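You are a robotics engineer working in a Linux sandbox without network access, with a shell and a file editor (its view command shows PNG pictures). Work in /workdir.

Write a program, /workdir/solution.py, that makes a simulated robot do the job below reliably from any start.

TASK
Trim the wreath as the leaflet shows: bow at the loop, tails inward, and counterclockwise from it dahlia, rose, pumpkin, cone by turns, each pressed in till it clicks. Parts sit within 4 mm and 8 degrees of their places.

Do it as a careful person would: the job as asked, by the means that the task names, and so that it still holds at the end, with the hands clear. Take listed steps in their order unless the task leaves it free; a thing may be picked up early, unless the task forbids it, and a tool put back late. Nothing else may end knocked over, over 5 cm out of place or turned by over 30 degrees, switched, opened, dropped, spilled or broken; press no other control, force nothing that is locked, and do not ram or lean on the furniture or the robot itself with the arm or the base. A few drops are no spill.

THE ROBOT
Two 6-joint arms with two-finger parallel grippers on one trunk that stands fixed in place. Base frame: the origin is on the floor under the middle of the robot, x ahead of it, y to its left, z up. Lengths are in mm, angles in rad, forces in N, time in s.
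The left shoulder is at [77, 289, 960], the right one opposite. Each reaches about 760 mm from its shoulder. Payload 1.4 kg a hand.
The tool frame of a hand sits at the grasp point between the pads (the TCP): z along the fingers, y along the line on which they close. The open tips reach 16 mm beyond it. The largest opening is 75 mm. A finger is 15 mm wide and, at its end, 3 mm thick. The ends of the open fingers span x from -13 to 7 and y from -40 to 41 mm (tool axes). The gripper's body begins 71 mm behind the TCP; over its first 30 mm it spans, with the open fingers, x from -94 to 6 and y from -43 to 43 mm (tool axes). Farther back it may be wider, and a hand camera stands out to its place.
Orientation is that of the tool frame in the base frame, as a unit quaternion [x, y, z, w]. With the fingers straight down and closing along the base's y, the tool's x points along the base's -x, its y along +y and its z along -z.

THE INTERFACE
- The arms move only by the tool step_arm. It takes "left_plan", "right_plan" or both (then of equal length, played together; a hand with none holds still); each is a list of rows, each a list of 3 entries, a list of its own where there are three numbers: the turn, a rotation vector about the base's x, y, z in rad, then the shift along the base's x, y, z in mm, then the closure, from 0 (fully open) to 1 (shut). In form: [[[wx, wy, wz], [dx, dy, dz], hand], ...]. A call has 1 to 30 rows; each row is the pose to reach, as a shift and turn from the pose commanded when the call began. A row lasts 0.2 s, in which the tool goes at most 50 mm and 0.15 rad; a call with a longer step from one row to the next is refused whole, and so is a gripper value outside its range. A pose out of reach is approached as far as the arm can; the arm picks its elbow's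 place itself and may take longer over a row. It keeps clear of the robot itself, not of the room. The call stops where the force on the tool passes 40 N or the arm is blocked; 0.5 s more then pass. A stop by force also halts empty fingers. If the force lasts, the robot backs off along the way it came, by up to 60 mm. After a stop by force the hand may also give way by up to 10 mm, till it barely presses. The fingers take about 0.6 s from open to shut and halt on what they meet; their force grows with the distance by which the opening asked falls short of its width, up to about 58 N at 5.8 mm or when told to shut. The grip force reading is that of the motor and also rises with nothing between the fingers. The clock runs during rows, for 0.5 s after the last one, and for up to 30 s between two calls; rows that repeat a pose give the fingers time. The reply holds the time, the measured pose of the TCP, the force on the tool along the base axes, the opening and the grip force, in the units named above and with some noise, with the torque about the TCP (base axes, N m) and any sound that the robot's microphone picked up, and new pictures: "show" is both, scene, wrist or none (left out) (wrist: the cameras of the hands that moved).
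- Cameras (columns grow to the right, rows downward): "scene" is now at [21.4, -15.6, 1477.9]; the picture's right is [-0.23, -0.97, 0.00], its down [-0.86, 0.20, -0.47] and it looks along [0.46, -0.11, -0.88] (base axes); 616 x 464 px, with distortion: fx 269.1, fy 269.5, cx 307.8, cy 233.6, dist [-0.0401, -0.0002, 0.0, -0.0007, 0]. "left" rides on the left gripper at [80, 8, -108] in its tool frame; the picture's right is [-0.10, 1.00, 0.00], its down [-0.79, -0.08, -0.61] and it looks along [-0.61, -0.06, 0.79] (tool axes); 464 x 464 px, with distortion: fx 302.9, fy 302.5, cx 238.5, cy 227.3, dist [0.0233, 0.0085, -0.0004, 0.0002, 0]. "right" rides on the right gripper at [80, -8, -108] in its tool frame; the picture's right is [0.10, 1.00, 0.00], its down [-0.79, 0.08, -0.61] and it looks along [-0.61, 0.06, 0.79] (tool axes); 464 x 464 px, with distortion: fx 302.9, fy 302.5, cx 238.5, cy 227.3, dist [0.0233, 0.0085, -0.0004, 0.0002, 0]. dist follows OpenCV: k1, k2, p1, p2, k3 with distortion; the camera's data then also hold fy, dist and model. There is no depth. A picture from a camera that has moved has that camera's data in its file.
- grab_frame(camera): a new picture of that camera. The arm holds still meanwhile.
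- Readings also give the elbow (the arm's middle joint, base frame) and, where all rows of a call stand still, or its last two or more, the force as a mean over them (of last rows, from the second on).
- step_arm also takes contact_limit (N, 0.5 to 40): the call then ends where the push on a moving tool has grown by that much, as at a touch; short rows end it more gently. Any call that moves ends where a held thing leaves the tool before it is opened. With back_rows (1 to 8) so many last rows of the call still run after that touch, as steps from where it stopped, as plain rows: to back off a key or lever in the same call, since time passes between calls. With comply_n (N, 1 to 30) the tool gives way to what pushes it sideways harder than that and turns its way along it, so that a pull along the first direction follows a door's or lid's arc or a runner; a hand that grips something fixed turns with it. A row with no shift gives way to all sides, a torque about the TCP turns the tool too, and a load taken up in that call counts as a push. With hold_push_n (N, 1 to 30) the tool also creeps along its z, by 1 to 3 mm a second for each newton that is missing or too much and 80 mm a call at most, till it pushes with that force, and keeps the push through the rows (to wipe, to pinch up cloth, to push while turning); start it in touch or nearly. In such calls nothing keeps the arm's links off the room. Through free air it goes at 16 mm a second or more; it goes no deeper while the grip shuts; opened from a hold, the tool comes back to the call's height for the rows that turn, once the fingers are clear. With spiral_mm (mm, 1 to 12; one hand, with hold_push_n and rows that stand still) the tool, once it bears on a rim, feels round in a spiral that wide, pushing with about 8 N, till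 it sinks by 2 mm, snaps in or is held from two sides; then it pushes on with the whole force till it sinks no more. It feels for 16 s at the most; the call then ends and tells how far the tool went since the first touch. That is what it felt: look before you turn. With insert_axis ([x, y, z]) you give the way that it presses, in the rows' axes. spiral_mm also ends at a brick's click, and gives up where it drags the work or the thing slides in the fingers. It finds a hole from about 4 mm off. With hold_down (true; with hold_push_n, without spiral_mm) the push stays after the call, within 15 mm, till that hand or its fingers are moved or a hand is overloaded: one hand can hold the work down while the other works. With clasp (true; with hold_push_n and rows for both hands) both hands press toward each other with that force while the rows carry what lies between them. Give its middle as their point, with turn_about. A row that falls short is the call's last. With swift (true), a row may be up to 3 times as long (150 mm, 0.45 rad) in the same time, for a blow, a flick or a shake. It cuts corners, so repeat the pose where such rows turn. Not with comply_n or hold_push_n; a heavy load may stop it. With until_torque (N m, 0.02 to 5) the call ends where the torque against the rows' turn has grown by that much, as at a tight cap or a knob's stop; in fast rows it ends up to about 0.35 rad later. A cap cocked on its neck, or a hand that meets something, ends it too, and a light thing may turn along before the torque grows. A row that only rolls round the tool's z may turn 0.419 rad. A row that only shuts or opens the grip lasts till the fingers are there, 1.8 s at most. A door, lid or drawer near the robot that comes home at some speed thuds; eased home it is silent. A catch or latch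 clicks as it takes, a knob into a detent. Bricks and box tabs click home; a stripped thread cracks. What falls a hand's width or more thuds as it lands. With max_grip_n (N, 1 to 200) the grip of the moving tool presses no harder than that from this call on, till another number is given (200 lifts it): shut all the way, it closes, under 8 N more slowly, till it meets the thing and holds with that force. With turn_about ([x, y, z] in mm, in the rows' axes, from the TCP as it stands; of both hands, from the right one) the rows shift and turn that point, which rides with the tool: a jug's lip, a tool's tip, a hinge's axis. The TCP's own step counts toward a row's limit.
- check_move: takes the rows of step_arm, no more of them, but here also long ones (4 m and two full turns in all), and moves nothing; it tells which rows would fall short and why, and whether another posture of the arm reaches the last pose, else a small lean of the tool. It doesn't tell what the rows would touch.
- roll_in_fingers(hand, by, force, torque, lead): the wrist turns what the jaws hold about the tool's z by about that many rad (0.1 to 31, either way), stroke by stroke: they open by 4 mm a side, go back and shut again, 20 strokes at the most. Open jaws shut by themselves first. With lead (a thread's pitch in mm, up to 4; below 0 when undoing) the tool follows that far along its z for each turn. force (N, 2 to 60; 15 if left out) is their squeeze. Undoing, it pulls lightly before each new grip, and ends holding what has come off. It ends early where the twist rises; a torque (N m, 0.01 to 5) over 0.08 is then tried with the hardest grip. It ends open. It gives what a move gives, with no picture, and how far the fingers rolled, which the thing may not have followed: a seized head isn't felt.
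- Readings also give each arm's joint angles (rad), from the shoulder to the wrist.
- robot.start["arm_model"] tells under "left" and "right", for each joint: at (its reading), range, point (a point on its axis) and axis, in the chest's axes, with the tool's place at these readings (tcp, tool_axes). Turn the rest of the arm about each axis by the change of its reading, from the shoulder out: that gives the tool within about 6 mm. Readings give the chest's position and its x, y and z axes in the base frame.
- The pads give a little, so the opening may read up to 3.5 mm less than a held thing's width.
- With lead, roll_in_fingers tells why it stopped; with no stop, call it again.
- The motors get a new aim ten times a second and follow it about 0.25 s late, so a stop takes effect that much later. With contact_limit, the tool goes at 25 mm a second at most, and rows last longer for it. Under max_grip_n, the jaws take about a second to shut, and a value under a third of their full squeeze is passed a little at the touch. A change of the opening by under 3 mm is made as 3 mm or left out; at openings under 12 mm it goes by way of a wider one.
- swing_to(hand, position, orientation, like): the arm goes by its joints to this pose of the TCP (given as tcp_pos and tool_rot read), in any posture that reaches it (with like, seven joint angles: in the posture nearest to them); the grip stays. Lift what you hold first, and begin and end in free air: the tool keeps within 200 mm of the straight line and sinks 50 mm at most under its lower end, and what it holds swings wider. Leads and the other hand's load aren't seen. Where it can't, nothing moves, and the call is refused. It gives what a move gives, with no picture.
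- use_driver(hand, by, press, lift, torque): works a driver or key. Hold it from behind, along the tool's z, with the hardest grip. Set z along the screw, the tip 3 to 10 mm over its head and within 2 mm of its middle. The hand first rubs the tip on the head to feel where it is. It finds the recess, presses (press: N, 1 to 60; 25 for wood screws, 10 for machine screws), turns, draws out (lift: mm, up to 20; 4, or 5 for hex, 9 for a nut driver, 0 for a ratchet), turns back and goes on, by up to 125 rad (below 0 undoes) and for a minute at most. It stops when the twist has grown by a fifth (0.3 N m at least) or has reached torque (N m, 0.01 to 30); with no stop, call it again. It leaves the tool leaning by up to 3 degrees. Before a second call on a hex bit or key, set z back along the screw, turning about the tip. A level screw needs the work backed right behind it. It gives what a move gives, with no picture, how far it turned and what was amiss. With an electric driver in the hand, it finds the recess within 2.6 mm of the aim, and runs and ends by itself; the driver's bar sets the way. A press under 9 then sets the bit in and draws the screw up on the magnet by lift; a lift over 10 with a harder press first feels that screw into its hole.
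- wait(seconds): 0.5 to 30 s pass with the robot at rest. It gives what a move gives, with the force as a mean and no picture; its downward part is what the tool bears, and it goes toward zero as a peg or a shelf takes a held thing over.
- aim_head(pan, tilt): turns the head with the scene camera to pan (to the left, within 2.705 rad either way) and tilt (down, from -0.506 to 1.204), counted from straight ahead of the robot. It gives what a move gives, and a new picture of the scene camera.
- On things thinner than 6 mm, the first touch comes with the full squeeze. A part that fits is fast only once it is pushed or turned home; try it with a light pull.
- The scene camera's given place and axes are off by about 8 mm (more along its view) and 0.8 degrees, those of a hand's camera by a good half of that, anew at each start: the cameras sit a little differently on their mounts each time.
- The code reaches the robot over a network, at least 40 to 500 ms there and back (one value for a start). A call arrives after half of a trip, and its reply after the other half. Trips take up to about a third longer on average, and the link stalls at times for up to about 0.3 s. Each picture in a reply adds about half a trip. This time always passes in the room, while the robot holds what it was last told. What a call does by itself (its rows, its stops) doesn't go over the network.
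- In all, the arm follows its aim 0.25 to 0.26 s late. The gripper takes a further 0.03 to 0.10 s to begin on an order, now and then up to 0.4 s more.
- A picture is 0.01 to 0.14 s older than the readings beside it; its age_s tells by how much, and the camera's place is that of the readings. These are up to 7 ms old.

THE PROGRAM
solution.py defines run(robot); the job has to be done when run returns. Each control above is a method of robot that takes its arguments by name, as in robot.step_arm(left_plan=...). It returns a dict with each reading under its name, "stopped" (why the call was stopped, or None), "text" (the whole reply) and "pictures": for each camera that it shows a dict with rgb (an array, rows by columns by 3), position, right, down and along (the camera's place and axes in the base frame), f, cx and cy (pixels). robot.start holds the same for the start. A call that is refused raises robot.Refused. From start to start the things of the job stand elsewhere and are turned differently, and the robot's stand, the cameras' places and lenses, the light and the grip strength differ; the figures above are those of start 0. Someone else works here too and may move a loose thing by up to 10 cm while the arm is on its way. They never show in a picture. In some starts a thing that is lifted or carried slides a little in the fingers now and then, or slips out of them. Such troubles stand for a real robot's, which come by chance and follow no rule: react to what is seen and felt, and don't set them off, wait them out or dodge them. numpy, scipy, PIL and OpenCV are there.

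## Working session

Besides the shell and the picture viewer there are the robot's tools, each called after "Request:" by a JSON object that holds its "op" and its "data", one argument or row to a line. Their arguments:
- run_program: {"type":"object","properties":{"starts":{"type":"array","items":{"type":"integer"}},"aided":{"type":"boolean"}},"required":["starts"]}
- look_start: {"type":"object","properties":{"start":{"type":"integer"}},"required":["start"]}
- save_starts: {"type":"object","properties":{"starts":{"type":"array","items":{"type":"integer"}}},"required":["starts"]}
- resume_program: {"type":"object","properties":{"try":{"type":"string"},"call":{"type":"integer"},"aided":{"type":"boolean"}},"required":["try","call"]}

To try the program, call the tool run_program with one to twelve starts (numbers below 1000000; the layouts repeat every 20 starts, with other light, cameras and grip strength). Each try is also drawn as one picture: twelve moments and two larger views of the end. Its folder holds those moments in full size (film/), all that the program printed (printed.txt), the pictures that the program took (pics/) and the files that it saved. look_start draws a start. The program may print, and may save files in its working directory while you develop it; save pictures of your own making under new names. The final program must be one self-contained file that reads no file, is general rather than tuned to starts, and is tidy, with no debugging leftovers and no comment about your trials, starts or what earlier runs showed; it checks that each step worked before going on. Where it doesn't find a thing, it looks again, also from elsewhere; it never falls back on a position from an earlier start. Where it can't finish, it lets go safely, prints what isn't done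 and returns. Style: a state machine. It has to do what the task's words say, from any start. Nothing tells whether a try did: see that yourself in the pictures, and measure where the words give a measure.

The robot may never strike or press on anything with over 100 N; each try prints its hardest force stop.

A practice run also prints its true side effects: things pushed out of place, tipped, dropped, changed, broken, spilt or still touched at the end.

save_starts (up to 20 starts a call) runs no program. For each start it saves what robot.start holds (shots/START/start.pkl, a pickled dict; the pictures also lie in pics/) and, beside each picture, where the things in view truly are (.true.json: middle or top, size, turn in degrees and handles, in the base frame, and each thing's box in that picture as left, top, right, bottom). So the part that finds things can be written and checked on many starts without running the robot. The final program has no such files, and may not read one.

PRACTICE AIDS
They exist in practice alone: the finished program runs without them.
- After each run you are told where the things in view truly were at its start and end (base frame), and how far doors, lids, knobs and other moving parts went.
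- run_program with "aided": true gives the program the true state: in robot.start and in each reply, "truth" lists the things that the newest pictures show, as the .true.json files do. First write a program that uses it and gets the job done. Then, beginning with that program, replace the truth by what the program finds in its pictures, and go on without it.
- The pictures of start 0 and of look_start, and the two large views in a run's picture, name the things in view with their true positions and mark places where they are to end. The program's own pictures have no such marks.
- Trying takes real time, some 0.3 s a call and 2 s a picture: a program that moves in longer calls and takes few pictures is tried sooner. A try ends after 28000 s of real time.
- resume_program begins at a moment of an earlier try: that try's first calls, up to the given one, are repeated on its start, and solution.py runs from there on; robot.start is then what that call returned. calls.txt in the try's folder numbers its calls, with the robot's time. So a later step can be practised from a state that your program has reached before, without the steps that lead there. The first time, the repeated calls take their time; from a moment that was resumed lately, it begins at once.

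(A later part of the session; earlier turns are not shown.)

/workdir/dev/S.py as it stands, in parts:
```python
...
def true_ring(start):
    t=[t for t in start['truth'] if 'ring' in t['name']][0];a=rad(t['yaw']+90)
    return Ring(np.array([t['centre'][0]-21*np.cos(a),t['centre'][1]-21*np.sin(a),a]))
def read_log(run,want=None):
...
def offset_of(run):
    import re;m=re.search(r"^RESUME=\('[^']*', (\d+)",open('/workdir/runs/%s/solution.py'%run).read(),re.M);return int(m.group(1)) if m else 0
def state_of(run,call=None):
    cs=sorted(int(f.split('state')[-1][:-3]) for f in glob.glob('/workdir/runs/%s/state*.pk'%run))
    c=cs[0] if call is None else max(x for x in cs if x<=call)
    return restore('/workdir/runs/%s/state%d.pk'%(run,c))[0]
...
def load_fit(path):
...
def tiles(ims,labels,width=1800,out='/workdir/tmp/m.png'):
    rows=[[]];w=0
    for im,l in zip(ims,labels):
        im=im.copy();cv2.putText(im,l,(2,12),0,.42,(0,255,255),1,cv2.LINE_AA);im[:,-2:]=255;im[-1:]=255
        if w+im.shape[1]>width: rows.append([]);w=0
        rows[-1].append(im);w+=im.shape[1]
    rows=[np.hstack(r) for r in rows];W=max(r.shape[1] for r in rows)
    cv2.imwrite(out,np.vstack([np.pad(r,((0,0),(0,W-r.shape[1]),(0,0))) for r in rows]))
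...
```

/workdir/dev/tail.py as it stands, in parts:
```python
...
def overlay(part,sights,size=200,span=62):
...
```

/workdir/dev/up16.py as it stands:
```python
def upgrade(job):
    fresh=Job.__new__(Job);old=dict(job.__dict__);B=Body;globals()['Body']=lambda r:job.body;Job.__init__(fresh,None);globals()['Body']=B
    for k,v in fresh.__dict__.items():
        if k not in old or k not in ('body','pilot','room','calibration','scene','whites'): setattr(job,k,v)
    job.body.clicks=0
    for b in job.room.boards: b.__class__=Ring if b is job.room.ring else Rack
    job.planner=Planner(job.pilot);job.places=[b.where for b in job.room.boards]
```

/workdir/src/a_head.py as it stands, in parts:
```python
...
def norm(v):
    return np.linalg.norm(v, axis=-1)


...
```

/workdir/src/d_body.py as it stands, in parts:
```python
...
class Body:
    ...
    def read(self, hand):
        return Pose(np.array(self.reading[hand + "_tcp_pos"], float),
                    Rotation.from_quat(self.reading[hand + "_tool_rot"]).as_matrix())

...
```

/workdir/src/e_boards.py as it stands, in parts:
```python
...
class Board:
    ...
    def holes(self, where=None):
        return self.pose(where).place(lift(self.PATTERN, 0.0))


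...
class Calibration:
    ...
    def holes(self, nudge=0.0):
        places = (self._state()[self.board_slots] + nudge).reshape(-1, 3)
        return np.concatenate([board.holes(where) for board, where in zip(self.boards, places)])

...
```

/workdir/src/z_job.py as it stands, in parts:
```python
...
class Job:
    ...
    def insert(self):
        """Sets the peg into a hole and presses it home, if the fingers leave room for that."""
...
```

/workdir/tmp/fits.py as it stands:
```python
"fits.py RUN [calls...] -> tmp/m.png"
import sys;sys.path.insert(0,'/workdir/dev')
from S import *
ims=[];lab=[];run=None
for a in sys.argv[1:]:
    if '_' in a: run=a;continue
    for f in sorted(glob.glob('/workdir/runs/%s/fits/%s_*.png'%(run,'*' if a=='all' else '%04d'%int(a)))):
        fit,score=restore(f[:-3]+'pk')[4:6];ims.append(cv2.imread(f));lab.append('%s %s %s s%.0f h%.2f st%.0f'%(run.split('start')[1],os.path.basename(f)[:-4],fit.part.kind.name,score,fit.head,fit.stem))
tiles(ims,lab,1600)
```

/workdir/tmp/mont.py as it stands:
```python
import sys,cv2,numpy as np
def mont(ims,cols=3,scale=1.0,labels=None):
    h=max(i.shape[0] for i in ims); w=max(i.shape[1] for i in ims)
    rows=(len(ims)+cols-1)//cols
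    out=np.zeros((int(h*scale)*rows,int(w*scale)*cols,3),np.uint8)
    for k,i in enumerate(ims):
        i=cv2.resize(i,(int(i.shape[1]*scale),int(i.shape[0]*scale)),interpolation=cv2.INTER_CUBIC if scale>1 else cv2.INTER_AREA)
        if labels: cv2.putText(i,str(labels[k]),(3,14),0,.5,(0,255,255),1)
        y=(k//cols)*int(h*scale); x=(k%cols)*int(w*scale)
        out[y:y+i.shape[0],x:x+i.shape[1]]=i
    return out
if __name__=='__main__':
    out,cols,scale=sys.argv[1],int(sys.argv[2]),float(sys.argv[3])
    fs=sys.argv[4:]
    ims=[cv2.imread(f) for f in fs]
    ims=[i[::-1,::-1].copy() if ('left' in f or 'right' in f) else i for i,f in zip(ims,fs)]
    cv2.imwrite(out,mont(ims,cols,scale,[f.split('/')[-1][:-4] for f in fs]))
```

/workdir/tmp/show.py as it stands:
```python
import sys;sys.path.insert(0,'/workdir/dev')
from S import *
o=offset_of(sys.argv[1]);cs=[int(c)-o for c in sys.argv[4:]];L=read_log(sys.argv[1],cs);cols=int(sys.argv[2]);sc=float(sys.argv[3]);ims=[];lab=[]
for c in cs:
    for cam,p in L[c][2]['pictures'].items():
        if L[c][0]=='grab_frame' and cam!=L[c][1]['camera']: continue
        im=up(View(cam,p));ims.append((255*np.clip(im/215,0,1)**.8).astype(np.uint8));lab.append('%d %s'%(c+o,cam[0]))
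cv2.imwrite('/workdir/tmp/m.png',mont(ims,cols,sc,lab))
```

```bash
cd /workdir; cat > tmp/d2.py <<'E'
import sys;sys.path.insert(0,'dev')
from S import *
run,a,b=sys.argv[1],int(sys.argv[2]),int(sys.argv[3]);kind=sys.argv[4];hole=int(sys.argv[5])
L=read_log(run,[]);j=state_of(run,a)
T=open('runs/%s/dev.txt'%run).read().split('\n')
ring=None
for i in range(a,b):
    r=L[i][2]
    for t in r.get('truth') or []:
        if 'ring' in t['name']: ring=true_ring(r)
    t=[t for t in r.get('truth') or [] if kind in t['name']]
    if not t or ring is None: continue
    H=ring.holes()[hole];t=min(t,key=lambda t:norm(np.array(t['centre'][:2])-H[:2]))
    l=[k for k,x in enumerate(T) if x.startswith('   #%d '%i)][0]
    print(i,(np.array(t['centre'])-H).round(1),t['tilt'],t['yaw'],T[l+1][:90] if not T[l+1].startswith('   #') else '')
E
python3 tmp/d2.py 021_start1 589 636 cone 12
```

```text
589 [-148.8 -151.6    2. ] 96 -134.0 INSPECT right w 38.60 middle [5.3 3.1 3.7] axis [ 6.   1.1 -8. ] tip moved [-4.2  9.9 -1.3
590 [-148.8 -151.6    2. ] 96 -134.0 SEAT 12 cost 1.65 z [-3.7  4.8 -8. ]
591 [-148.8 -151.6    2. ] 96 -134.0 
592 [-148.8 -151.6    2. ] 96 -134.0   holes [17 19  8  4 12  0] True moved [0.2 2.9 0. ] slid 1.27
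593 [-148.8 -151.6    2. ] 96 -134.0 
594 [-148.8 -151.6    2. ] 96 -134.0 
595 [-148.8 -151.6    2. ] 96 -134.0 
596 [-148.8 -151.6    2. ] 96 -134.0 
597 [-148.8 -151.6    2. ] 96 -134.0 PECK [-0.5  0.2  2.5] [-0.6 -0.6  0.5] surface 0.00 [-1.3  0.   4.4]
598 [-148.8 -151.6    2. ] 96 -134.0 
599 [-148.8 -151.6    2. ] 96 -134.0 
600 [-148.8 -151.6    2. ] 96 -134.0 
601 [-148.8 -151.6    2. ] 96 -134.0 
602 [-148.8 -151.6    2. ] 96 -134.0 PECK [ 0.5 -0.8  2.5] [ 0.7 -1.3  1. ] surface 0.49 [-0.2 -0.4  4.2]
603 [-148.8 -151.6    2. ] 96 -134.0 
604 [-148.8 -151.6    2. ] 96 -134.0 PECK [0.1 0.1 3.4] [0.3 0.1 0.8] surface 0.73 [-0.1  0.2  4.3]
605 [-148.8 -151.6    2. ] 96 -134.0 
606 [-148.8 -151.6    2. ] 96 -134.0 
607 [-148.8 -151.6    2. ] 96 -134.0 PECK [-0.2  1.7  2.2] [-0.4  2.3  0.9] surface 0.81 [ 0.6 -0.3  3.7]
608 [-148.8 -151.6    2. ] 96 -134.0 
609 [-148.8 -151.6    2. ] 96 -134.0 
610 [-148.8 -151.6    2. ] 96 -134.0 PECK [ 1.6 -0.   3.6] [ 1.1 -0.2  0.8] surface 0.86 [0. 0. 4.]
611 [-148.8 -151.6    2. ] 96 -134.0 
612 [-148.8 -151.6    2. ] 96 -134.0 
613 [-148.8 -151.6    2. ] 96 -134.0 
614 [-148.8 -151.6    2. ] 96 -134.0 
615 [-148.8 -151.6    2. ] 96 -134.0 PECK [ 0.3 -0.3  4.2] [ 0.7 -0.2  1.1] surface 0.83 [1.1 0.7 5.2]
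616 [-148.8 -151.6    2. ] 96 -134.0 
617 [-148.8 -151.6    2. ] 96 -134.0 
618 [-148.8 -151.6    2. ] 96 -134.0 
619 [-148.8 -151.6    2. ] 96 -134.0 
620 [-148.8 -151.6    2. ] 96 -134.0 PECK [-1.7  0.3  4.1] [-0.3  0.6  1. ] surface 0.87 [-1.2 -0.4  3.7]
621 [-148.8 -151.6    2. ] 96 -134.0 
622 [-148.8 -151.6    2. ] 96 -134.0 
623 [-148.8 -151.6    2. ] 96 -134.0 
624 [-148.8 -151.6    2. ] 96 -134.0 
625 [-148.8 -151.6    2. ] 96 -134.0 PECK [-1.4 -3.3  2.4] [-1.3 -4.   0.9] surface 0.91 [ 0.1 -0.5  3.6]
626 [-148.8 -151.6    2. ] 96 -134.0 
627 [-148.8 -151.6    2. ] 96 -134.0 
628 [-148.8 -151.6    2. ] 96 -134.0 PECK [1.2 1.5 2.5] [1.3 1.5 1. ] surface 0.92 [ 0.1 -0.2  3. ]
629 [-148.8 -151.6    2. ] 96 -134.0 
630 [-148.8 -151.6    2. ] 96 -134.0 
631 [-148.8 -151.6    2. ] 96 -134.0 
632 [-148.8 -151.6    2. ] 96 -134.0 PECK [-2.4 -1.3  4. ] [ 0.5 -2.1  0.9] surface 0.92 [1.2 0.  3.7]
633 [-148.8 -151.6    2. ] 96 -134.0 SETBACK the cone didn't find its hole 
634 [-148.8 -151.6    2. ] 96 -134.0 
635 [-148.8 -151.6    2. ] 96 -134.0 
```

```bash
cd /workdir; grep -v "^   #" runs/021_start1/dev.txt | awk '/== choose #567/{p=1} p{print; n++} n>110{exit}' | cut -c1-190 | grep -v "^PRESS"; python3 tmp/fits.py 021_start1 586 589 638 641 2>&1 | tail -3; ls runs/021_start1/fits | awk '$0>"0567" && $0<"0760"' | grep png | tr '\n' ' '
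```

```text
== choose #567 t 1143.80 cpu 154 mb 618 08:31:27
spots [([708.0, -360.0], 0.98), ([261.0, -237.0], 0.88), ([724.0, 348.0], 0.85), ([255.0, 354.0], 0.83), ([507.0, 105.0], 0.55), ([533.0, 62.0], 0.45)]
== examine #569 t 1147.00 cpu 157 mb 618 08:31:37
EXAMINE cone right [ 721.7 -364.2  758.2] tilt 83.21 score 2300.46 head 0.70 stem 62.82 true ([259.0, -227.0, 760.0], 96, -134.0)
== pick #575 t 1160.30 cpu 159 mb 618 08:31:55
GRASP right cost 2.68 [ 717.  -359.6  763.8] z [ 5.1 -5.5 -6.6] open 61.00 axis in hand [ 5.6  4.9 -6.7]
  last look 1639.35
== inspect #583 t 1175.40 cpu 161 mb 618 08:32:17
INSPECT right w 38.60 middle [5.1 2.4 4.5] axis [ 4.9  3.3 -8.1] tip moved [8.1 8.9 2.6] score 998.70 head 0.28 stem 38.16 doubt 2.70 1.55
INSPECT right w 38.60 middle [5.3 3.1 3.7] axis [ 6.   1.1 -8. ] tip moved [-4.2  9.9 -1.3] score 1189.41 head 0.23 stem 114.81 doubt 1.35 1.17
  seat cost 1.65
== insert #589 t 1186.90 cpu 166 mb 618 08:32:48
SEAT 12 cost 1.65 z [-3.7  4.8 -8. ]
  holes [17 19  8  4 12  0] True moved [0.2 2.9 0. ] slid 1.27
PECK [-0.5  0.2  2.5] [-0.6 -0.6  0.5] surface 0.00 [-1.3  0.   4.4]
PECK [ 0.5 -0.8  2.5] [ 0.7 -1.3  1. ] surface 0.49 [-0.2 -0.4  4.2]
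PECK [0.1 0.1 3.4] [0.3 0.1 0.8] surface 0.73 [-0.1  0.2  4.3]
PECK [-0.2  1.7  2.2] [-0.4  2.3  0.9] surface 0.81 [ 0.6 -0.3  3.7]
PECK [ 1.6 -0.   3.6] [ 1.1 -0.2  0.8] surface 0.86 [0. 0. 4.]
PECK [ 0.3 -0.3  4.2] [ 0.7 -0.2  1.1] surface 0.83 [1.1 0.7 5.2]
PECK [-1.7  0.3  4.1] [-0.3  0.6  1. ] surface 0.87 [-1.2 -0.4  3.7]
PECK [-1.4 -3.3  2.4] [-1.3 -4.   0.9] surface 0.91 [ 0.1 -0.5  3.6]
PECK [1.2 1.5 2.5] [1.3 1.5 1. ] surface 0.92 [ 0.1 -0.2  3. ]
PECK [-2.4 -1.3  4. ] [ 0.5 -2.1  0.9] surface 0.92 [1.2 0.  3.7]
SETBACK the cone didn't find its hole 
== recover #633 t 1259.60 cpu 168 mb 618 08:35:15
== inspect #637 t 1266.80 cpu 170 mb 618 08:35:32
INSPECT right w 38.60 middle [2.7 1.5 3.1] axis [ 6.4  0.5 -7.7] tip moved [-4.6  0.9 -1.8] score 1066.47 head 0.27 stem 54.77 doubt 1.58 1.30
  seat cost 1.95
== insert #641 t 1277.90 cpu 176 mb 618 08:35:57
SEAT 12 cost 1.95 z [-4.1  5.  -7.7]
  holes [17 19  8  4 12  0 16] True moved [-0.2  0.4  0. ] slid 0.73
PECK [-1.  -0.3  3.1] [ 0.8  0.1 -0.1] surface 0.00 [ 0.5 -1.5  4.5]
PECK [-1.   0.9  2.1] [ 1.   1.3 -0.3] surface -0.06 [ 0.3 -0.5  3.8]
PECK [ 0.1 -2.2  2.8] [ 0.7 -1.6 -0.7] surface -0.20 [ 0.5 -0.5  4.7]
PECK [-1.7 -1.2  1.1] [-2.4 -1.2 -0.5] surface -0.34 [ 1.1 -0.3  4.6]
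PECK [ 2.1 -0.8  2.5] [ 1.5 -0.8 -0.8] surface -0.41 [ 0.  -1.7  4.6]
PECK [-1.6  1.6  1.2] [-1.3  1.4 -0.5] surface -0.49 [0.2 0.  5.2]
PECK [0.  2.3 1.2] [-0.4  2.3 -0.9] surface -0.51 [-1.8 -1.   4.5]
PECK [2.1 0.7 0.8] [ 2.1 -0.  -0.5] surface -0.52 [0.3 0.2 3.5]
PECK [-0.4 -2.1  1.2] [ 0.4 -2.9 -0.2] surface -0.53 [ 0.2 -0.5  3.7]
PECK [-3.3  0.3  2.5] [-2.2  0.8 -0.2] surface -0.52 [ 1.  -0.9  3. ]
SETBACK the cone didn't find its hole 
== recover #683 t 1349.30 cpu 177 mb 618 08:37:50
== inspect #687 t 1356.70 cpu 179 mb 618 08:38:06
INSPECT right w 38.60 middle [2.5 1.1 3.1] axis [ 6.4  0.4 -7.6] tip moved [-0.4 -0.2 -0.2] score 1080.01 head 0.27 stem 61.93 doubt 1.45 1.24
  seat cost 2.13
== insert #692 t 1369.00 cpu 184 mb 618 08:38:32
SEAT 12 cost 2.13 z [-4.1  5.  -7.6]
  holes [17 19  8  4 12  0 16] True moved [-0.3  0.3  0. ] slid 1.23
PECK [-2.5  0.2  1.4] [-1.4 -0.4 -0.1] surface 0.00 [-0.2 -0.4  3.4]
PECK [ 0.1 -0.1  2. ] [ 0.7 -0.5 -0.4] surface -0.12 [-0.4 -0.7  2.7]
PECK [0.6 0.8 3.1] [ 1.3  0.7 -0.3] surface -0.24 [0.1 0.5 4.2]
PECK [-0.3 -2.1  1.1] [-0.2 -2.6 -0.3] surface -0.29 [-0.7 -0.1  3.6]
PECK [-1.4  1.   3.1] [ 0.4  1.4 -0.1] surface -0.31 [ 0.6 -0.3  2.9]
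PECK [ 1.8 -1.4  1.3] [ 1.5 -1.6 -0.3] surface -0.29 [0.7 0.4 3.3]
PECK [-1.4  1.8  1.5] [-1.6  1.6 -0.2] surface -0.31 [ 0.1 -0.7  3. ]
PECK [-1.  -2.1  2.2] [-1.6 -2.5 -0.7] surface -0.29 [-0.9  0.2  4. ]
PECK [2.1 0.3 3.8] [ 1.9 -0.1 -0.8] surface -0.31 [ 0.4 -0.4  5.4]
PECK [1.9 3.1 2.4] [ 2.3  3.1 -0.4] surface -0.32 [ 0.3 -0.6  4.4]
SETBACK the cone didn't find its hole 
== recover #739 t 1445.60 cpu 185 mb 618 08:40:34
== inspect #743 t 1453.10 cpu 186 mb 618 08:40:48
INSPECT right w 38.60 middle [3.6 0.5 3.4] axis [ 6.7  0.3 -7.4] tip moved [ 0.1 -0.  -0.6] score 1020.51 head 0.28 stem 57.74 doubt 1.76 1.27
  seat cost 2.24
== insert #747 t 1462.90 cpu 191 mb 618 08:41:06
SEAT 16 cost 2.24 z [ 5.2 -4.2 -7.4]
  holes [31 32 30 16] True moved [-0.5  0.8  0. ] slid 0.83
PECK [-1.9 -1.9  3. ] [-1.3 -0.9 -0.3] surface 0.00 [-1.  -0.3  3.8]
PECK [1.1 0.4 1.5] [ 0.7  0.9 -0.8] surface -0.27 [-1.   0.   4.6]
PECK [-0.5  0.2  2. ] [-0.3  0.4 -0.1] surface -0.54 [-1.1 -0.6  4.2]
PECK [ 0.4 -1.   1.8] [ 0.4 -0.8 -0.6] surface -0.27 [-0.3 -0.9  2.9]
PECK [-1.1  1.8  1.6] [-1.3  2.  -0.8] surface -0.42 [ 0.  -1.3  3.2]
PECK [ 1.5 -2.4  1.5] [ 1.9 -3.1 -0.4] surface -0.57 [-0.3  1.   4.2]
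PECK [ 1.8 -0.2  3. ] [ 2.1  1.4 -0.1] surface -0.48 [-0.2  1.5  4.9]
PECK [-2.7  0.3  1.2] [-3.2  0.8 -0.7] surface -0.39 [ 0.1 -0.8  4.8]
PECK [-0.   2.5  1.4] [ 0.3  2.6 -0.1] surface -0.48 [-0.9  2.2  3.7]
PECK [-0.1 -1.9  2.2] [ 0.  -1.7 -0.5] surface -0.39 [-1.3 -0.7  4.8]
SETBACK the cone didn't find its hole 
== recover #797 t 1547.20 cpu 192 mb 618 08:43:28
== inspect #801 t 1555.40 cpu 194 mb 618 08:43:44
INSPECT right w 38.60 middle [3.5 0.2 3.8] axis [ 6.6  0.5 -7.5] tip moved [ 0.1 -1.3  0.5] score 1028.79 head 0.26 stem 58.51 doubt 1.74 1.25
  seat cost 2.24
== insert #805 t 1565.80 cpu 199 mb 618 08:44:06
SEAT 16 cost 2.24 z [ 5.2 -4.1 -7.5]
  holes [31 32 30 16] True moved [ 0.1 -0.3  0. ] slid 1.63
PECK [-1.  -0.6  3.1] [-0.8 -0.6 -0.8] surface 0.00 [-0.7  0.7  4.8]
PECK [0.4 0.1 1.6] [-0.1  0.8 -1.2] surface -0.75 [-2.5 -1.4  4.5]
PECK [0.6 0.3 1.2] [ 0.7  0.  -0.9] surface -0.97 [-0.4  0.9  4. ]
PECK [ 0.1 -2.7  1.2] [ 0.2 -2.7 -1.1] surface -0.90 [-1.   0.2  4.8]
PECK [-1.5  1.2  1.2] [-1.7  1.4 -0.7] surface -0.99 [-0.1  0.8  4.9]
PECK [-0.5 -1.5  1.2] [-0.6 -1.9 -1.4] surface -0.90 [-1.9 -1.8  5. ]
PECK [1.3 1.8 1.5] [ 1.1  1.6 -0.4] surface -0.99 [0.8 1.1 3.6]
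PECK [ 1.1 -0.6  1.3] [ 0.8 -0.3 -0.6] surface -0.90 [-2.2  0.4  4.6]
PECK [-2.5  1.2  1.1] [-2.3  0.2 -1. ] surface -0.83 [ 0.1 -0.3  3.9]
PECK [ 2.1 -0.3  2.5] [ 3.5 -0.3 -0.9] surface -0.90 [-1.4  0.2  5.9]
SETBACK the cone didn't find its hole 
== recover #851 t 1646.20 cpu 200 mb 618 08:46:05
== inspect #855 t 1654.40 cpu 203 mb 618 08:46:24
INSPECT right w 38.60 middle [ 2.9 -0.5  4.1] axis [ 6.8  0.4 -7.4] tip moved [-1.2 -0.  -0.1] score 1019.17 head 0.28 stem 59.11 doubt 1.65 1.24
  seat cost 2.34
== insert #859 t 1665.70 cpu 204 mb 618 08:46:42
SEAT 12 cost 2.34 z [-4.3  5.3 -7.4]
  holes [17 19  8  4 12  0 16] True moved [ 0.9 -0.4  0. ] slid 0.49
PECK [0.9 1.4 4.9] [ 0.9  1.2 -1. ] surface 0.00 [1.1 0.  4.5]
PECK [-0.5 -0.3  2.7] [ 0.3 -0.  -1.1] surface -1.04 [-0.1 -0.1  4.6]
PECK [ 0.8 -2.   1.4] [ 1.9 -2.1 -1.2] surface -1.05 [0.6 0.1 4.1]
PECK [-2.1  0.1  0.9] [-1.4  0.1 -0.8] surface -1.07 [ 1.  -0.4  3.1]
PECK [-0.9  1.1  1.5] [-0.9  0.9 -1.3] surface -1.05 [ 0.9 -0.7  4.7]
PECK [ 1.6 -0.2  0.1] [ 1.  -0.6 -1.2] surface -1.07 [-1.   0.6  3.3]
PECK [-0.6 -1.9  0.7] [-0.9 -2.4 -1.3] surface -1.11 [-0.3 -0.4  4.7]
0575_0.png 0587_0.png 0589_0.png 0641_0.png 0692_0.png 0747_0.png 
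```

```bash
cd /workdir; cat > tmp/d3.py <<'E'
import sys;sys.path.insert(0,'dev')
from S import *
ims=[];lab=[]
for p in sys.argv[1:]:
    kind,sights,a,k,fit,score,truth=load_fit('/workdir/runs/'+p+'.pk')
    ims.append(overlay(fit.part,sights,size=440,span=55));lab.append(p)
tiles(ims,lab,width=1800)
E
python3 tmp/d3.py 021_start1/fits/0589_0 021_start1/fits/0692_0 021_start1/fits/0747_0 021_start8/fits/0639_0 021_start8/fits/0697_0
```

```text
(no output)
```

View /workdir/tmp/m.png

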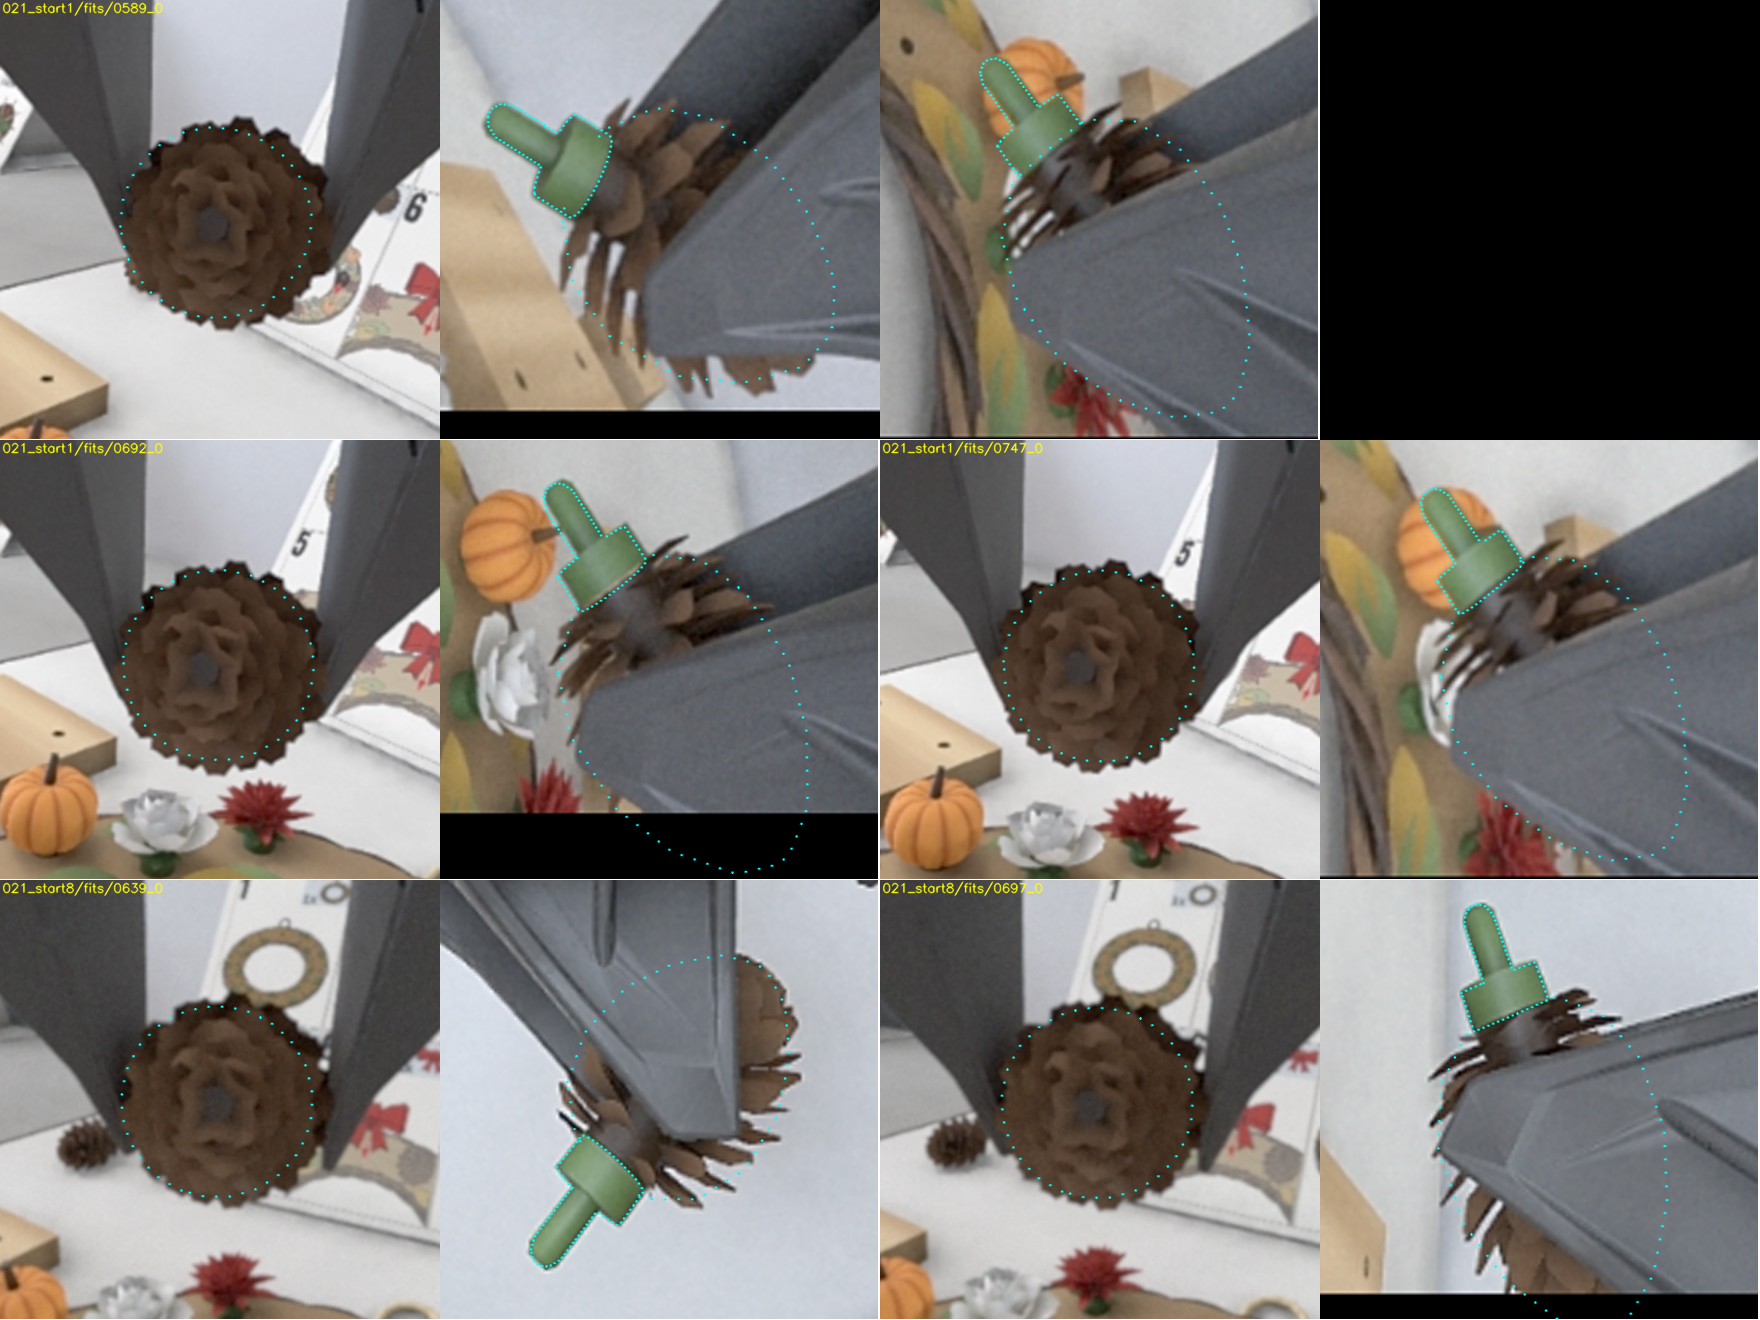

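```bash
cd /workdir; awk '/== choose #287/{p=1} p{print; n++} n>26{exit}' runs/021_start3/dev.txt | cut -c1-200; cat > tmp/t1.py <<'E'
import sys;sys.path.insert(0,'dev')
from S import *
run,a,b,kind,x,y=sys.argv[1],int(sys.argv[2]),int(sys.argv[3]),sys.argv[4],float(sys.argv[5]),float(sys.argv[6])
L=read_log(run,[]);o=offset_of(run);last=None
for i in range(a,b):
    t=[(t['centre'],t['tilt'],t['yaw']) for t in L[i-o][2].get('truth') or [] if kind in t['name'] and norm(np.array(t['centre'][:2])-[x,y])<130]
    if t!=last: print(i,t)
    last=t
E
python3 tmp/t1.py 021_start3 280 340 rose 430 424
```

```text
== choose #287 t 582.60 cpu 79 mb 577 08:18:58
   #288 l  13 [165.8 190.2 411.8] -> [ 483.7  299.8 1264. ] F [0.6 0.1 0. ] w 74.6 0.1 t 586.2 
   #289 grab_frame {'camera': 'scene'}
spots [([444.0, 422.0], 0.85), ([361.0, 261.0], 0.64), ([441.0, 261.0], 0.61), ([201.0, 344.0], 0.6), ([696.0, 36.0], 0.51), ([969.0, 426.0], 0.4)]
== examine #289 t 586.20 cpu 83 mb 577 08:19:08
   #290 l  12 [ -83.2  126.3 -402.2] -> [403.5 426.7 867.1] F [0.1 0.4 0.1] w 74.6 0.1 t 594.2 
   #291 grab_frame {'camera': 'left'}
   #292 l  18 [  8.  -46.4  -5.1] -> [409.8 379.2 858.7] F [ 0.8 -0.2  1.9] w 74.6 0.1 t 599.0 
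   #293 grab_frame {'camera': 'left'}
EXAMINE rose left [430.3 424.2 776.1] tilt 0.02 score 1384.21 head 0.68 stem 42.19 true ([427.0, 416.0, 764.0], 0, 178.0)
== pick #293 t 599.00 cpu 84 mb 577 08:19:21
GRASP left cost 0.11 [429.1 422.1 780.4] z [ 2.5  4.3 -8.7] open 58.00 axis in hand [-5.   0.  -8.7]
   #294 l  2 [0. 0. 0.] -> [408.8 379.3 858.6] F [-0.7 -0.2 -0.8] w 57.6 0.0 t 602.4 
   #295 l  17 [12.9 36.6 -5.8] -> [423.5 417.4 857.4] F [-0.9 -0.1  0. ] w 57.6 0.1 t 606.6 
   #296 grab_frame {'camera': 'left'}
  last look 962.41
   #297 l  5 [ -2.5   0.5 -76.5] -> [420.9 417.7 779.6] F [-0.3 -0.2 -0.1] w 57.6 0.0 t 608.8 
   #298 l  1 [ 0.3 -0.4  1.3] -> [419.3 416.6 778.6] F [-0.2 -0.3 -0.7] w 57.6 0.0 t 609.7 
   #299 l  1 [2.1 0.1 2.3] -> [422.5 417.2 780.8] F [ 0.3 -0.9  0.5] w 57.6 0.1 t 610.7 
   #300 l  2 [0. 0. 0.] -> [422.1 416.9 781.2] F [-0.1  0.3  0.9] w 0.0 43.3 t 612.3 
   #301 l  2 [0. 0. 0.] -> [421.4 416.6 781.1] F [ 0.1 -0.2 -0.8] w 58.4 0.1 t 613.9 
SETBACK the fingers missed the rose 
== recover #301 t 613.90 cpu 85 mb 577 08:19:35
   #302 wait {'seconds': 0.5}
   #303 l  5 [ 0.8 -1.  71.9] -> [423.1 416.3 850. ] F [ 0.   0.6 -1.4] w 58.4 0.1 t 616.9 
== choose #303 t 616.90 cpu 85 mb 577 08:19:38
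   #304 l  12 [  61.9 -116.9  415.6] -> [ 486.2  298.4 1264.9] F [-1.5  1.3 -1.7] w 58.4 0.0 t 620.1 
280 [([427.0, 416.0, 764.0], 0, 178.0)]
297 [([363.0, 378.0, 764.0], 159, -157.0)]
```

```bash
cd /workdir; awk '/== choose #1142/{p=1} p{print; n++} n>75{exit}' runs/021_start8/dev.txt | cut -c1-170; python3 tmp/show.py 021_start8 4 1 1144 1146 1148 1151 1164 1166 1168 1171
```

```text
== choose #1142 t 2237.80 cpu 265 mb 597 09:00:23
   #1143 r  13 [ -84.7 -170.   425.8] -> [ 488.  -300.4 1271.6] F [ 0.   0.4 -0.3] w 75.0 0.0 t 2241.2 
   #1144 grab_frame {'camera': 'scene'}
spots [([458.0, -525.0], 0.72)]
== examine #1144 t 2241.20 cpu 268 mb 597 09:00:32
   #1145 r  13 [ -88.9 -204.8 -422.8] -> [ 396.1 -503.5  851.3] F [ 0.1 -0.6  1.1] w 75.0 0.0 t 2249.0 
   #1146 grab_frame {'camera': 'right'}
   #1147 r  18 [84.  23.6 11.8] -> [ 480.  -479.4  861.9] F [-0.7  0.6  0. ] w 75.0 0.2 t 2253.9 
   #1148 grab_frame {'camera': 'right'}
EXAMINE bow right [ 457.9 -525.2  767.3] tilt 25.04 score 1645.30 head 0.66 stem 40.27 true None
== pick #1148 t 2253.90 cpu 271 mb 597 09:00:45
GRASP right cost 4.53 [ 480.7 -497.8  772. ] z [-2.  -6.9 -7. ] open 57.00 axis in hand [-8.7  2.5 -4.3]
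   #1149 r  2 [0. 0. 0.] -> [ 480.4 -480.   862.3] F [-1.1 -0.1  0.3] w 57.0 0.1 t 2257.9 
   #1150 r  2 [  9.5 -24.5  -8.7] -> [ 489.5 -504.9  851.3] F [ 0.2 -0.3 -1.1] w 57.0 0.1 t 2259.1 
   #1151 grab_frame {'camera': 'right'}
  last look 2131.23
   #1152 r  5 [ -4.6  -1.3 -78.1] -> [ 487.3 -505.6  776.7] F [-1.6 -0.2  0. ] w 57.0 0.0 t 2261.2 
   #1153 r  1 [-2.4 -0.6 -3.5] -> [ 485.6 -505.8  772.5] F [-0.3 -0.2 -0.7] w 57.0 0.1 t 2262.2 
   #1154 r  2 [0. 0. 0.] -> [ 487.3 -506.6  771.1] F [1.1 0.  0.5] w 50.9 54.9 t 2264.0 
   #1155 r  7 [  0.2   1.6 111.8] -> [ 489.5 -505.4  772.1] F [-5.7  0.2 -0.7] w 50.9 54.4 t 2266.2 ['stopped in row 7 (right hand): the force on the tool passed its limi
== inspect #1155 t 2266.20 cpu 271 mb 597 09:00:56
   #1156 r  19 [-17.3 431.7 126.2] -> [ 490.  -501.3  769.9] F [ 1.6 -2.2 -0.5] w 50.2 50.1 t 2268.4 ['stopped in row 7 (right hand): the arm was blocked (hand on somethi
SETBACK the right hand didn't get through 
== recover #1156 t 2268.40 cpu 271 mb 597 09:00:58
   #1157 wait {'seconds': 0.5}
   #1158 r  7 [  0.2   1.5 112.1] -> [ 490.  -503.5  770.9] F [-5.4  1.5  3. ] w 50.0 49.8 t 2271.8 ['stopped in row 7 (right hand): the force on the tool passed its limi
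   #1159 r  15 [ -5.5 202.7 494.7] -> [ 537.5 -511.9  812. ] F [ 5.2 -4.9 -3.4] w 27.2 0.1 t 2273.6 ['stopped in row 6 (right hand): the arm was blocked (hand on somethin
SETBACK the right hand didn't get to its rest 
== recover #1159 t 2273.60 cpu 271 mb 597 09:01:03
   #1160 wait {'seconds': 0.5}
   #1161 r  4 [-0.6  0.8 60.9] -> [ 490.7 -498.4  834. ] F [ 0.2 -0.3 -0.4] w 0.0 42.3 t 2276.5 
== choose #1161 t 2276.50 cpu 271 mb 597 09:01:05
   #1162 r  14 [ -5.8 198.6 431.6] -> [ 487.2 -298.  1267.9] F [-0.5  0.3  0.3] w 0.0 42.3 t 2280.1 
   #1163 r  2 [0. 0. 0.] -> [ 487.3 -296.6 1268.4] F [-0.4  0.9 -0.3] w 75.0 0.1 t 2281.8 
   #1164 grab_frame {'camera': 'scene'}
spots [([480.0, -535.0], 0.66)]
== examine #1164 t 2281.80 cpu 275 mb 597 09:01:15
   #1165 r  12 [ -38.9 -214.7 -402.9] -> [ 449.2 -511.   869. ] F [-1.  -0.4 -1.5] w 75.0 0.1 t 2289.4 
   #1166 grab_frame {'camera': 'right'}
   #1167 r  17 [53.1 20.9 -5.7] -> [ 499.9 -492.8  862. ] F [-2.2  0.2  0.4] w 75.0 0.0 t 2294.0 
   #1168 grab_frame {'camera': 'right'}
EXAMINE bow right [ 482.2 -536.   766.7] tilt 24.45 score 2696.76 head 0.75 stem 17.06 true None
== pick #1168 t 2294.00 cpu 278 mb 597 09:01:27
GRASP right cost 5.97 [ 483.4 -537.7  765.7] z [-2.3 -5.8 -7.8] open 41.00 axis in hand [-5.6  5.8 -6. ]
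   #1169 r  2 [0. 0. 0.] -> [ 500.8 -491.7  860.8] F [-0.1 -0.1  0.7] w 41.0 0.1 t 2298.2 
   #1170 r  5 [-27.2 -40.   -3.8] -> [ 474.  -530.4  854. ] F [1.4 0.2 0.8] w 41.0 0.0 t 2300.0 
   #1171 grab_frame {'camera': 'right'}
  last look 2291.13
   #1172 r  6 [ 13.6 -15.1 -86.7] -> [ 482.8 -546.7  777.6] F [-1.1  0.9  0. ] w 41.0 0.5 t 2302.5 
   #1173 r  1 [  4.7   1.2 -10.3] -> [ 493.3 -544.1  761.7] F [-1.5  0.7  0.4] w 41.0 0.0 t 2303.4 
   #1174 r  1 [-4.9  0.   5.6] -> [ 489.2 -545.8  761.9] F [ 1.6 -0.1 -0.1] w 41.0 0.1 t 2304.4 
SETBACK the way to the bow is blocked 
== recover #1174 t 2304.40 cpu 278 mb 597 09:01:37
   #1175 wait {'seconds': 0.5}
   #1176 r  6 [-15.9  13.4  95.5] -> [ 469.1 -531.8  856. ] F [ 2.6 -0.3 -0.1] w 41.0 0.0 t 2307.6 
== choose #1176 t 2307.60 cpu 278 mb 597 09:01:39
   #1177 r  20 [ 16.1 232.5 409.6] -> [ 489.2 -300.6 1268.2] F [-1.   0.1  0.9] w 41.0 0.1 t 2312.4 
   #1178 r  2 [0. 0. 0.] -> [ 489.3 -300.5 1268.2] F [-0.8  0.1 -0.1] w 75.0 0.1 t 2313.8 
   #1179 grab_frame {'camera': 'scene'}
spots [([491.0, -535.0], 0.69)]
== examine #1179 t 2313.80 cpu 282 mb 597 09:01:49
   #1180 r  12 [ -31.1 -211.3 -402.7] -> [ 456.2 -509.8  869.5] F [-0.5 -0.4  0.4] w 75.0 0.0 t 2321.3 
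   #1181 grab_frame {'camera': 'right'}
   #1182 r  17 [55.7 19.8 -6.1] -> [ 511.  -490.6  861.6] F [-0.6  0.3 -0.2] w 75.0 0.0 t 2325.9 
   #1183 r  2 [1.6 2.1 1.8] -> [ 513.3 -488.4  864.1] F [-0.6 -0.6 -0.6] w 75.0 0.1 t 2327.0 
   #1184 grab_frame {'camera': 'right'}
EXAMINE bow right [ 492.8 -535.9  766.7] tilt 24.18 score 2741.37 head 0.68 stem 18.15 true None
== pick #1184 t 2327.00 cpu 284 mb 597 09:02:04
GRASP right cost 6.70 [ 493.9 -537.6  765.7] z [-2.7 -6.4 -7.2] open 41.00 axis in hand [-5.6  5.5 -6.1]
   #1185 r  2 [0. 0. 0.] -> [ 513.3 -488.7  863.3] F [ 0.8  0.1 -0.7] w 41.0 0.0 t 2331.3 
   #1186 r  5 [-26.9 -46.5  -7.1] -> [ 487.  -533.6  856.2] F [-0.6  0.3  0.3] w 41.0 0.0 t 2333.1 
   #1187 grab_frame {'camera': 'right'}
  last look 1928.06
   #1188 r  6 [ 11.  -12.4 -88.4] -> [ 498.1 -547.1  768.7] F [-0.9 -0.7  0.2] w 41.0 0.0 t 2335.5 
   #1189 r  1 [-0.1  1.1 -0.9] -> [ 498.1 -546.7  768.3] F [-2.2  0.6  0.8] w 41.0 0.1 t 2336.6 
   #1190 r  2 [0. 0. 0.] -> [ 499.3 -546.8  768.7] F [-1.3  0.5  0.3] w 30.1 55.1 t 2337.9 
```

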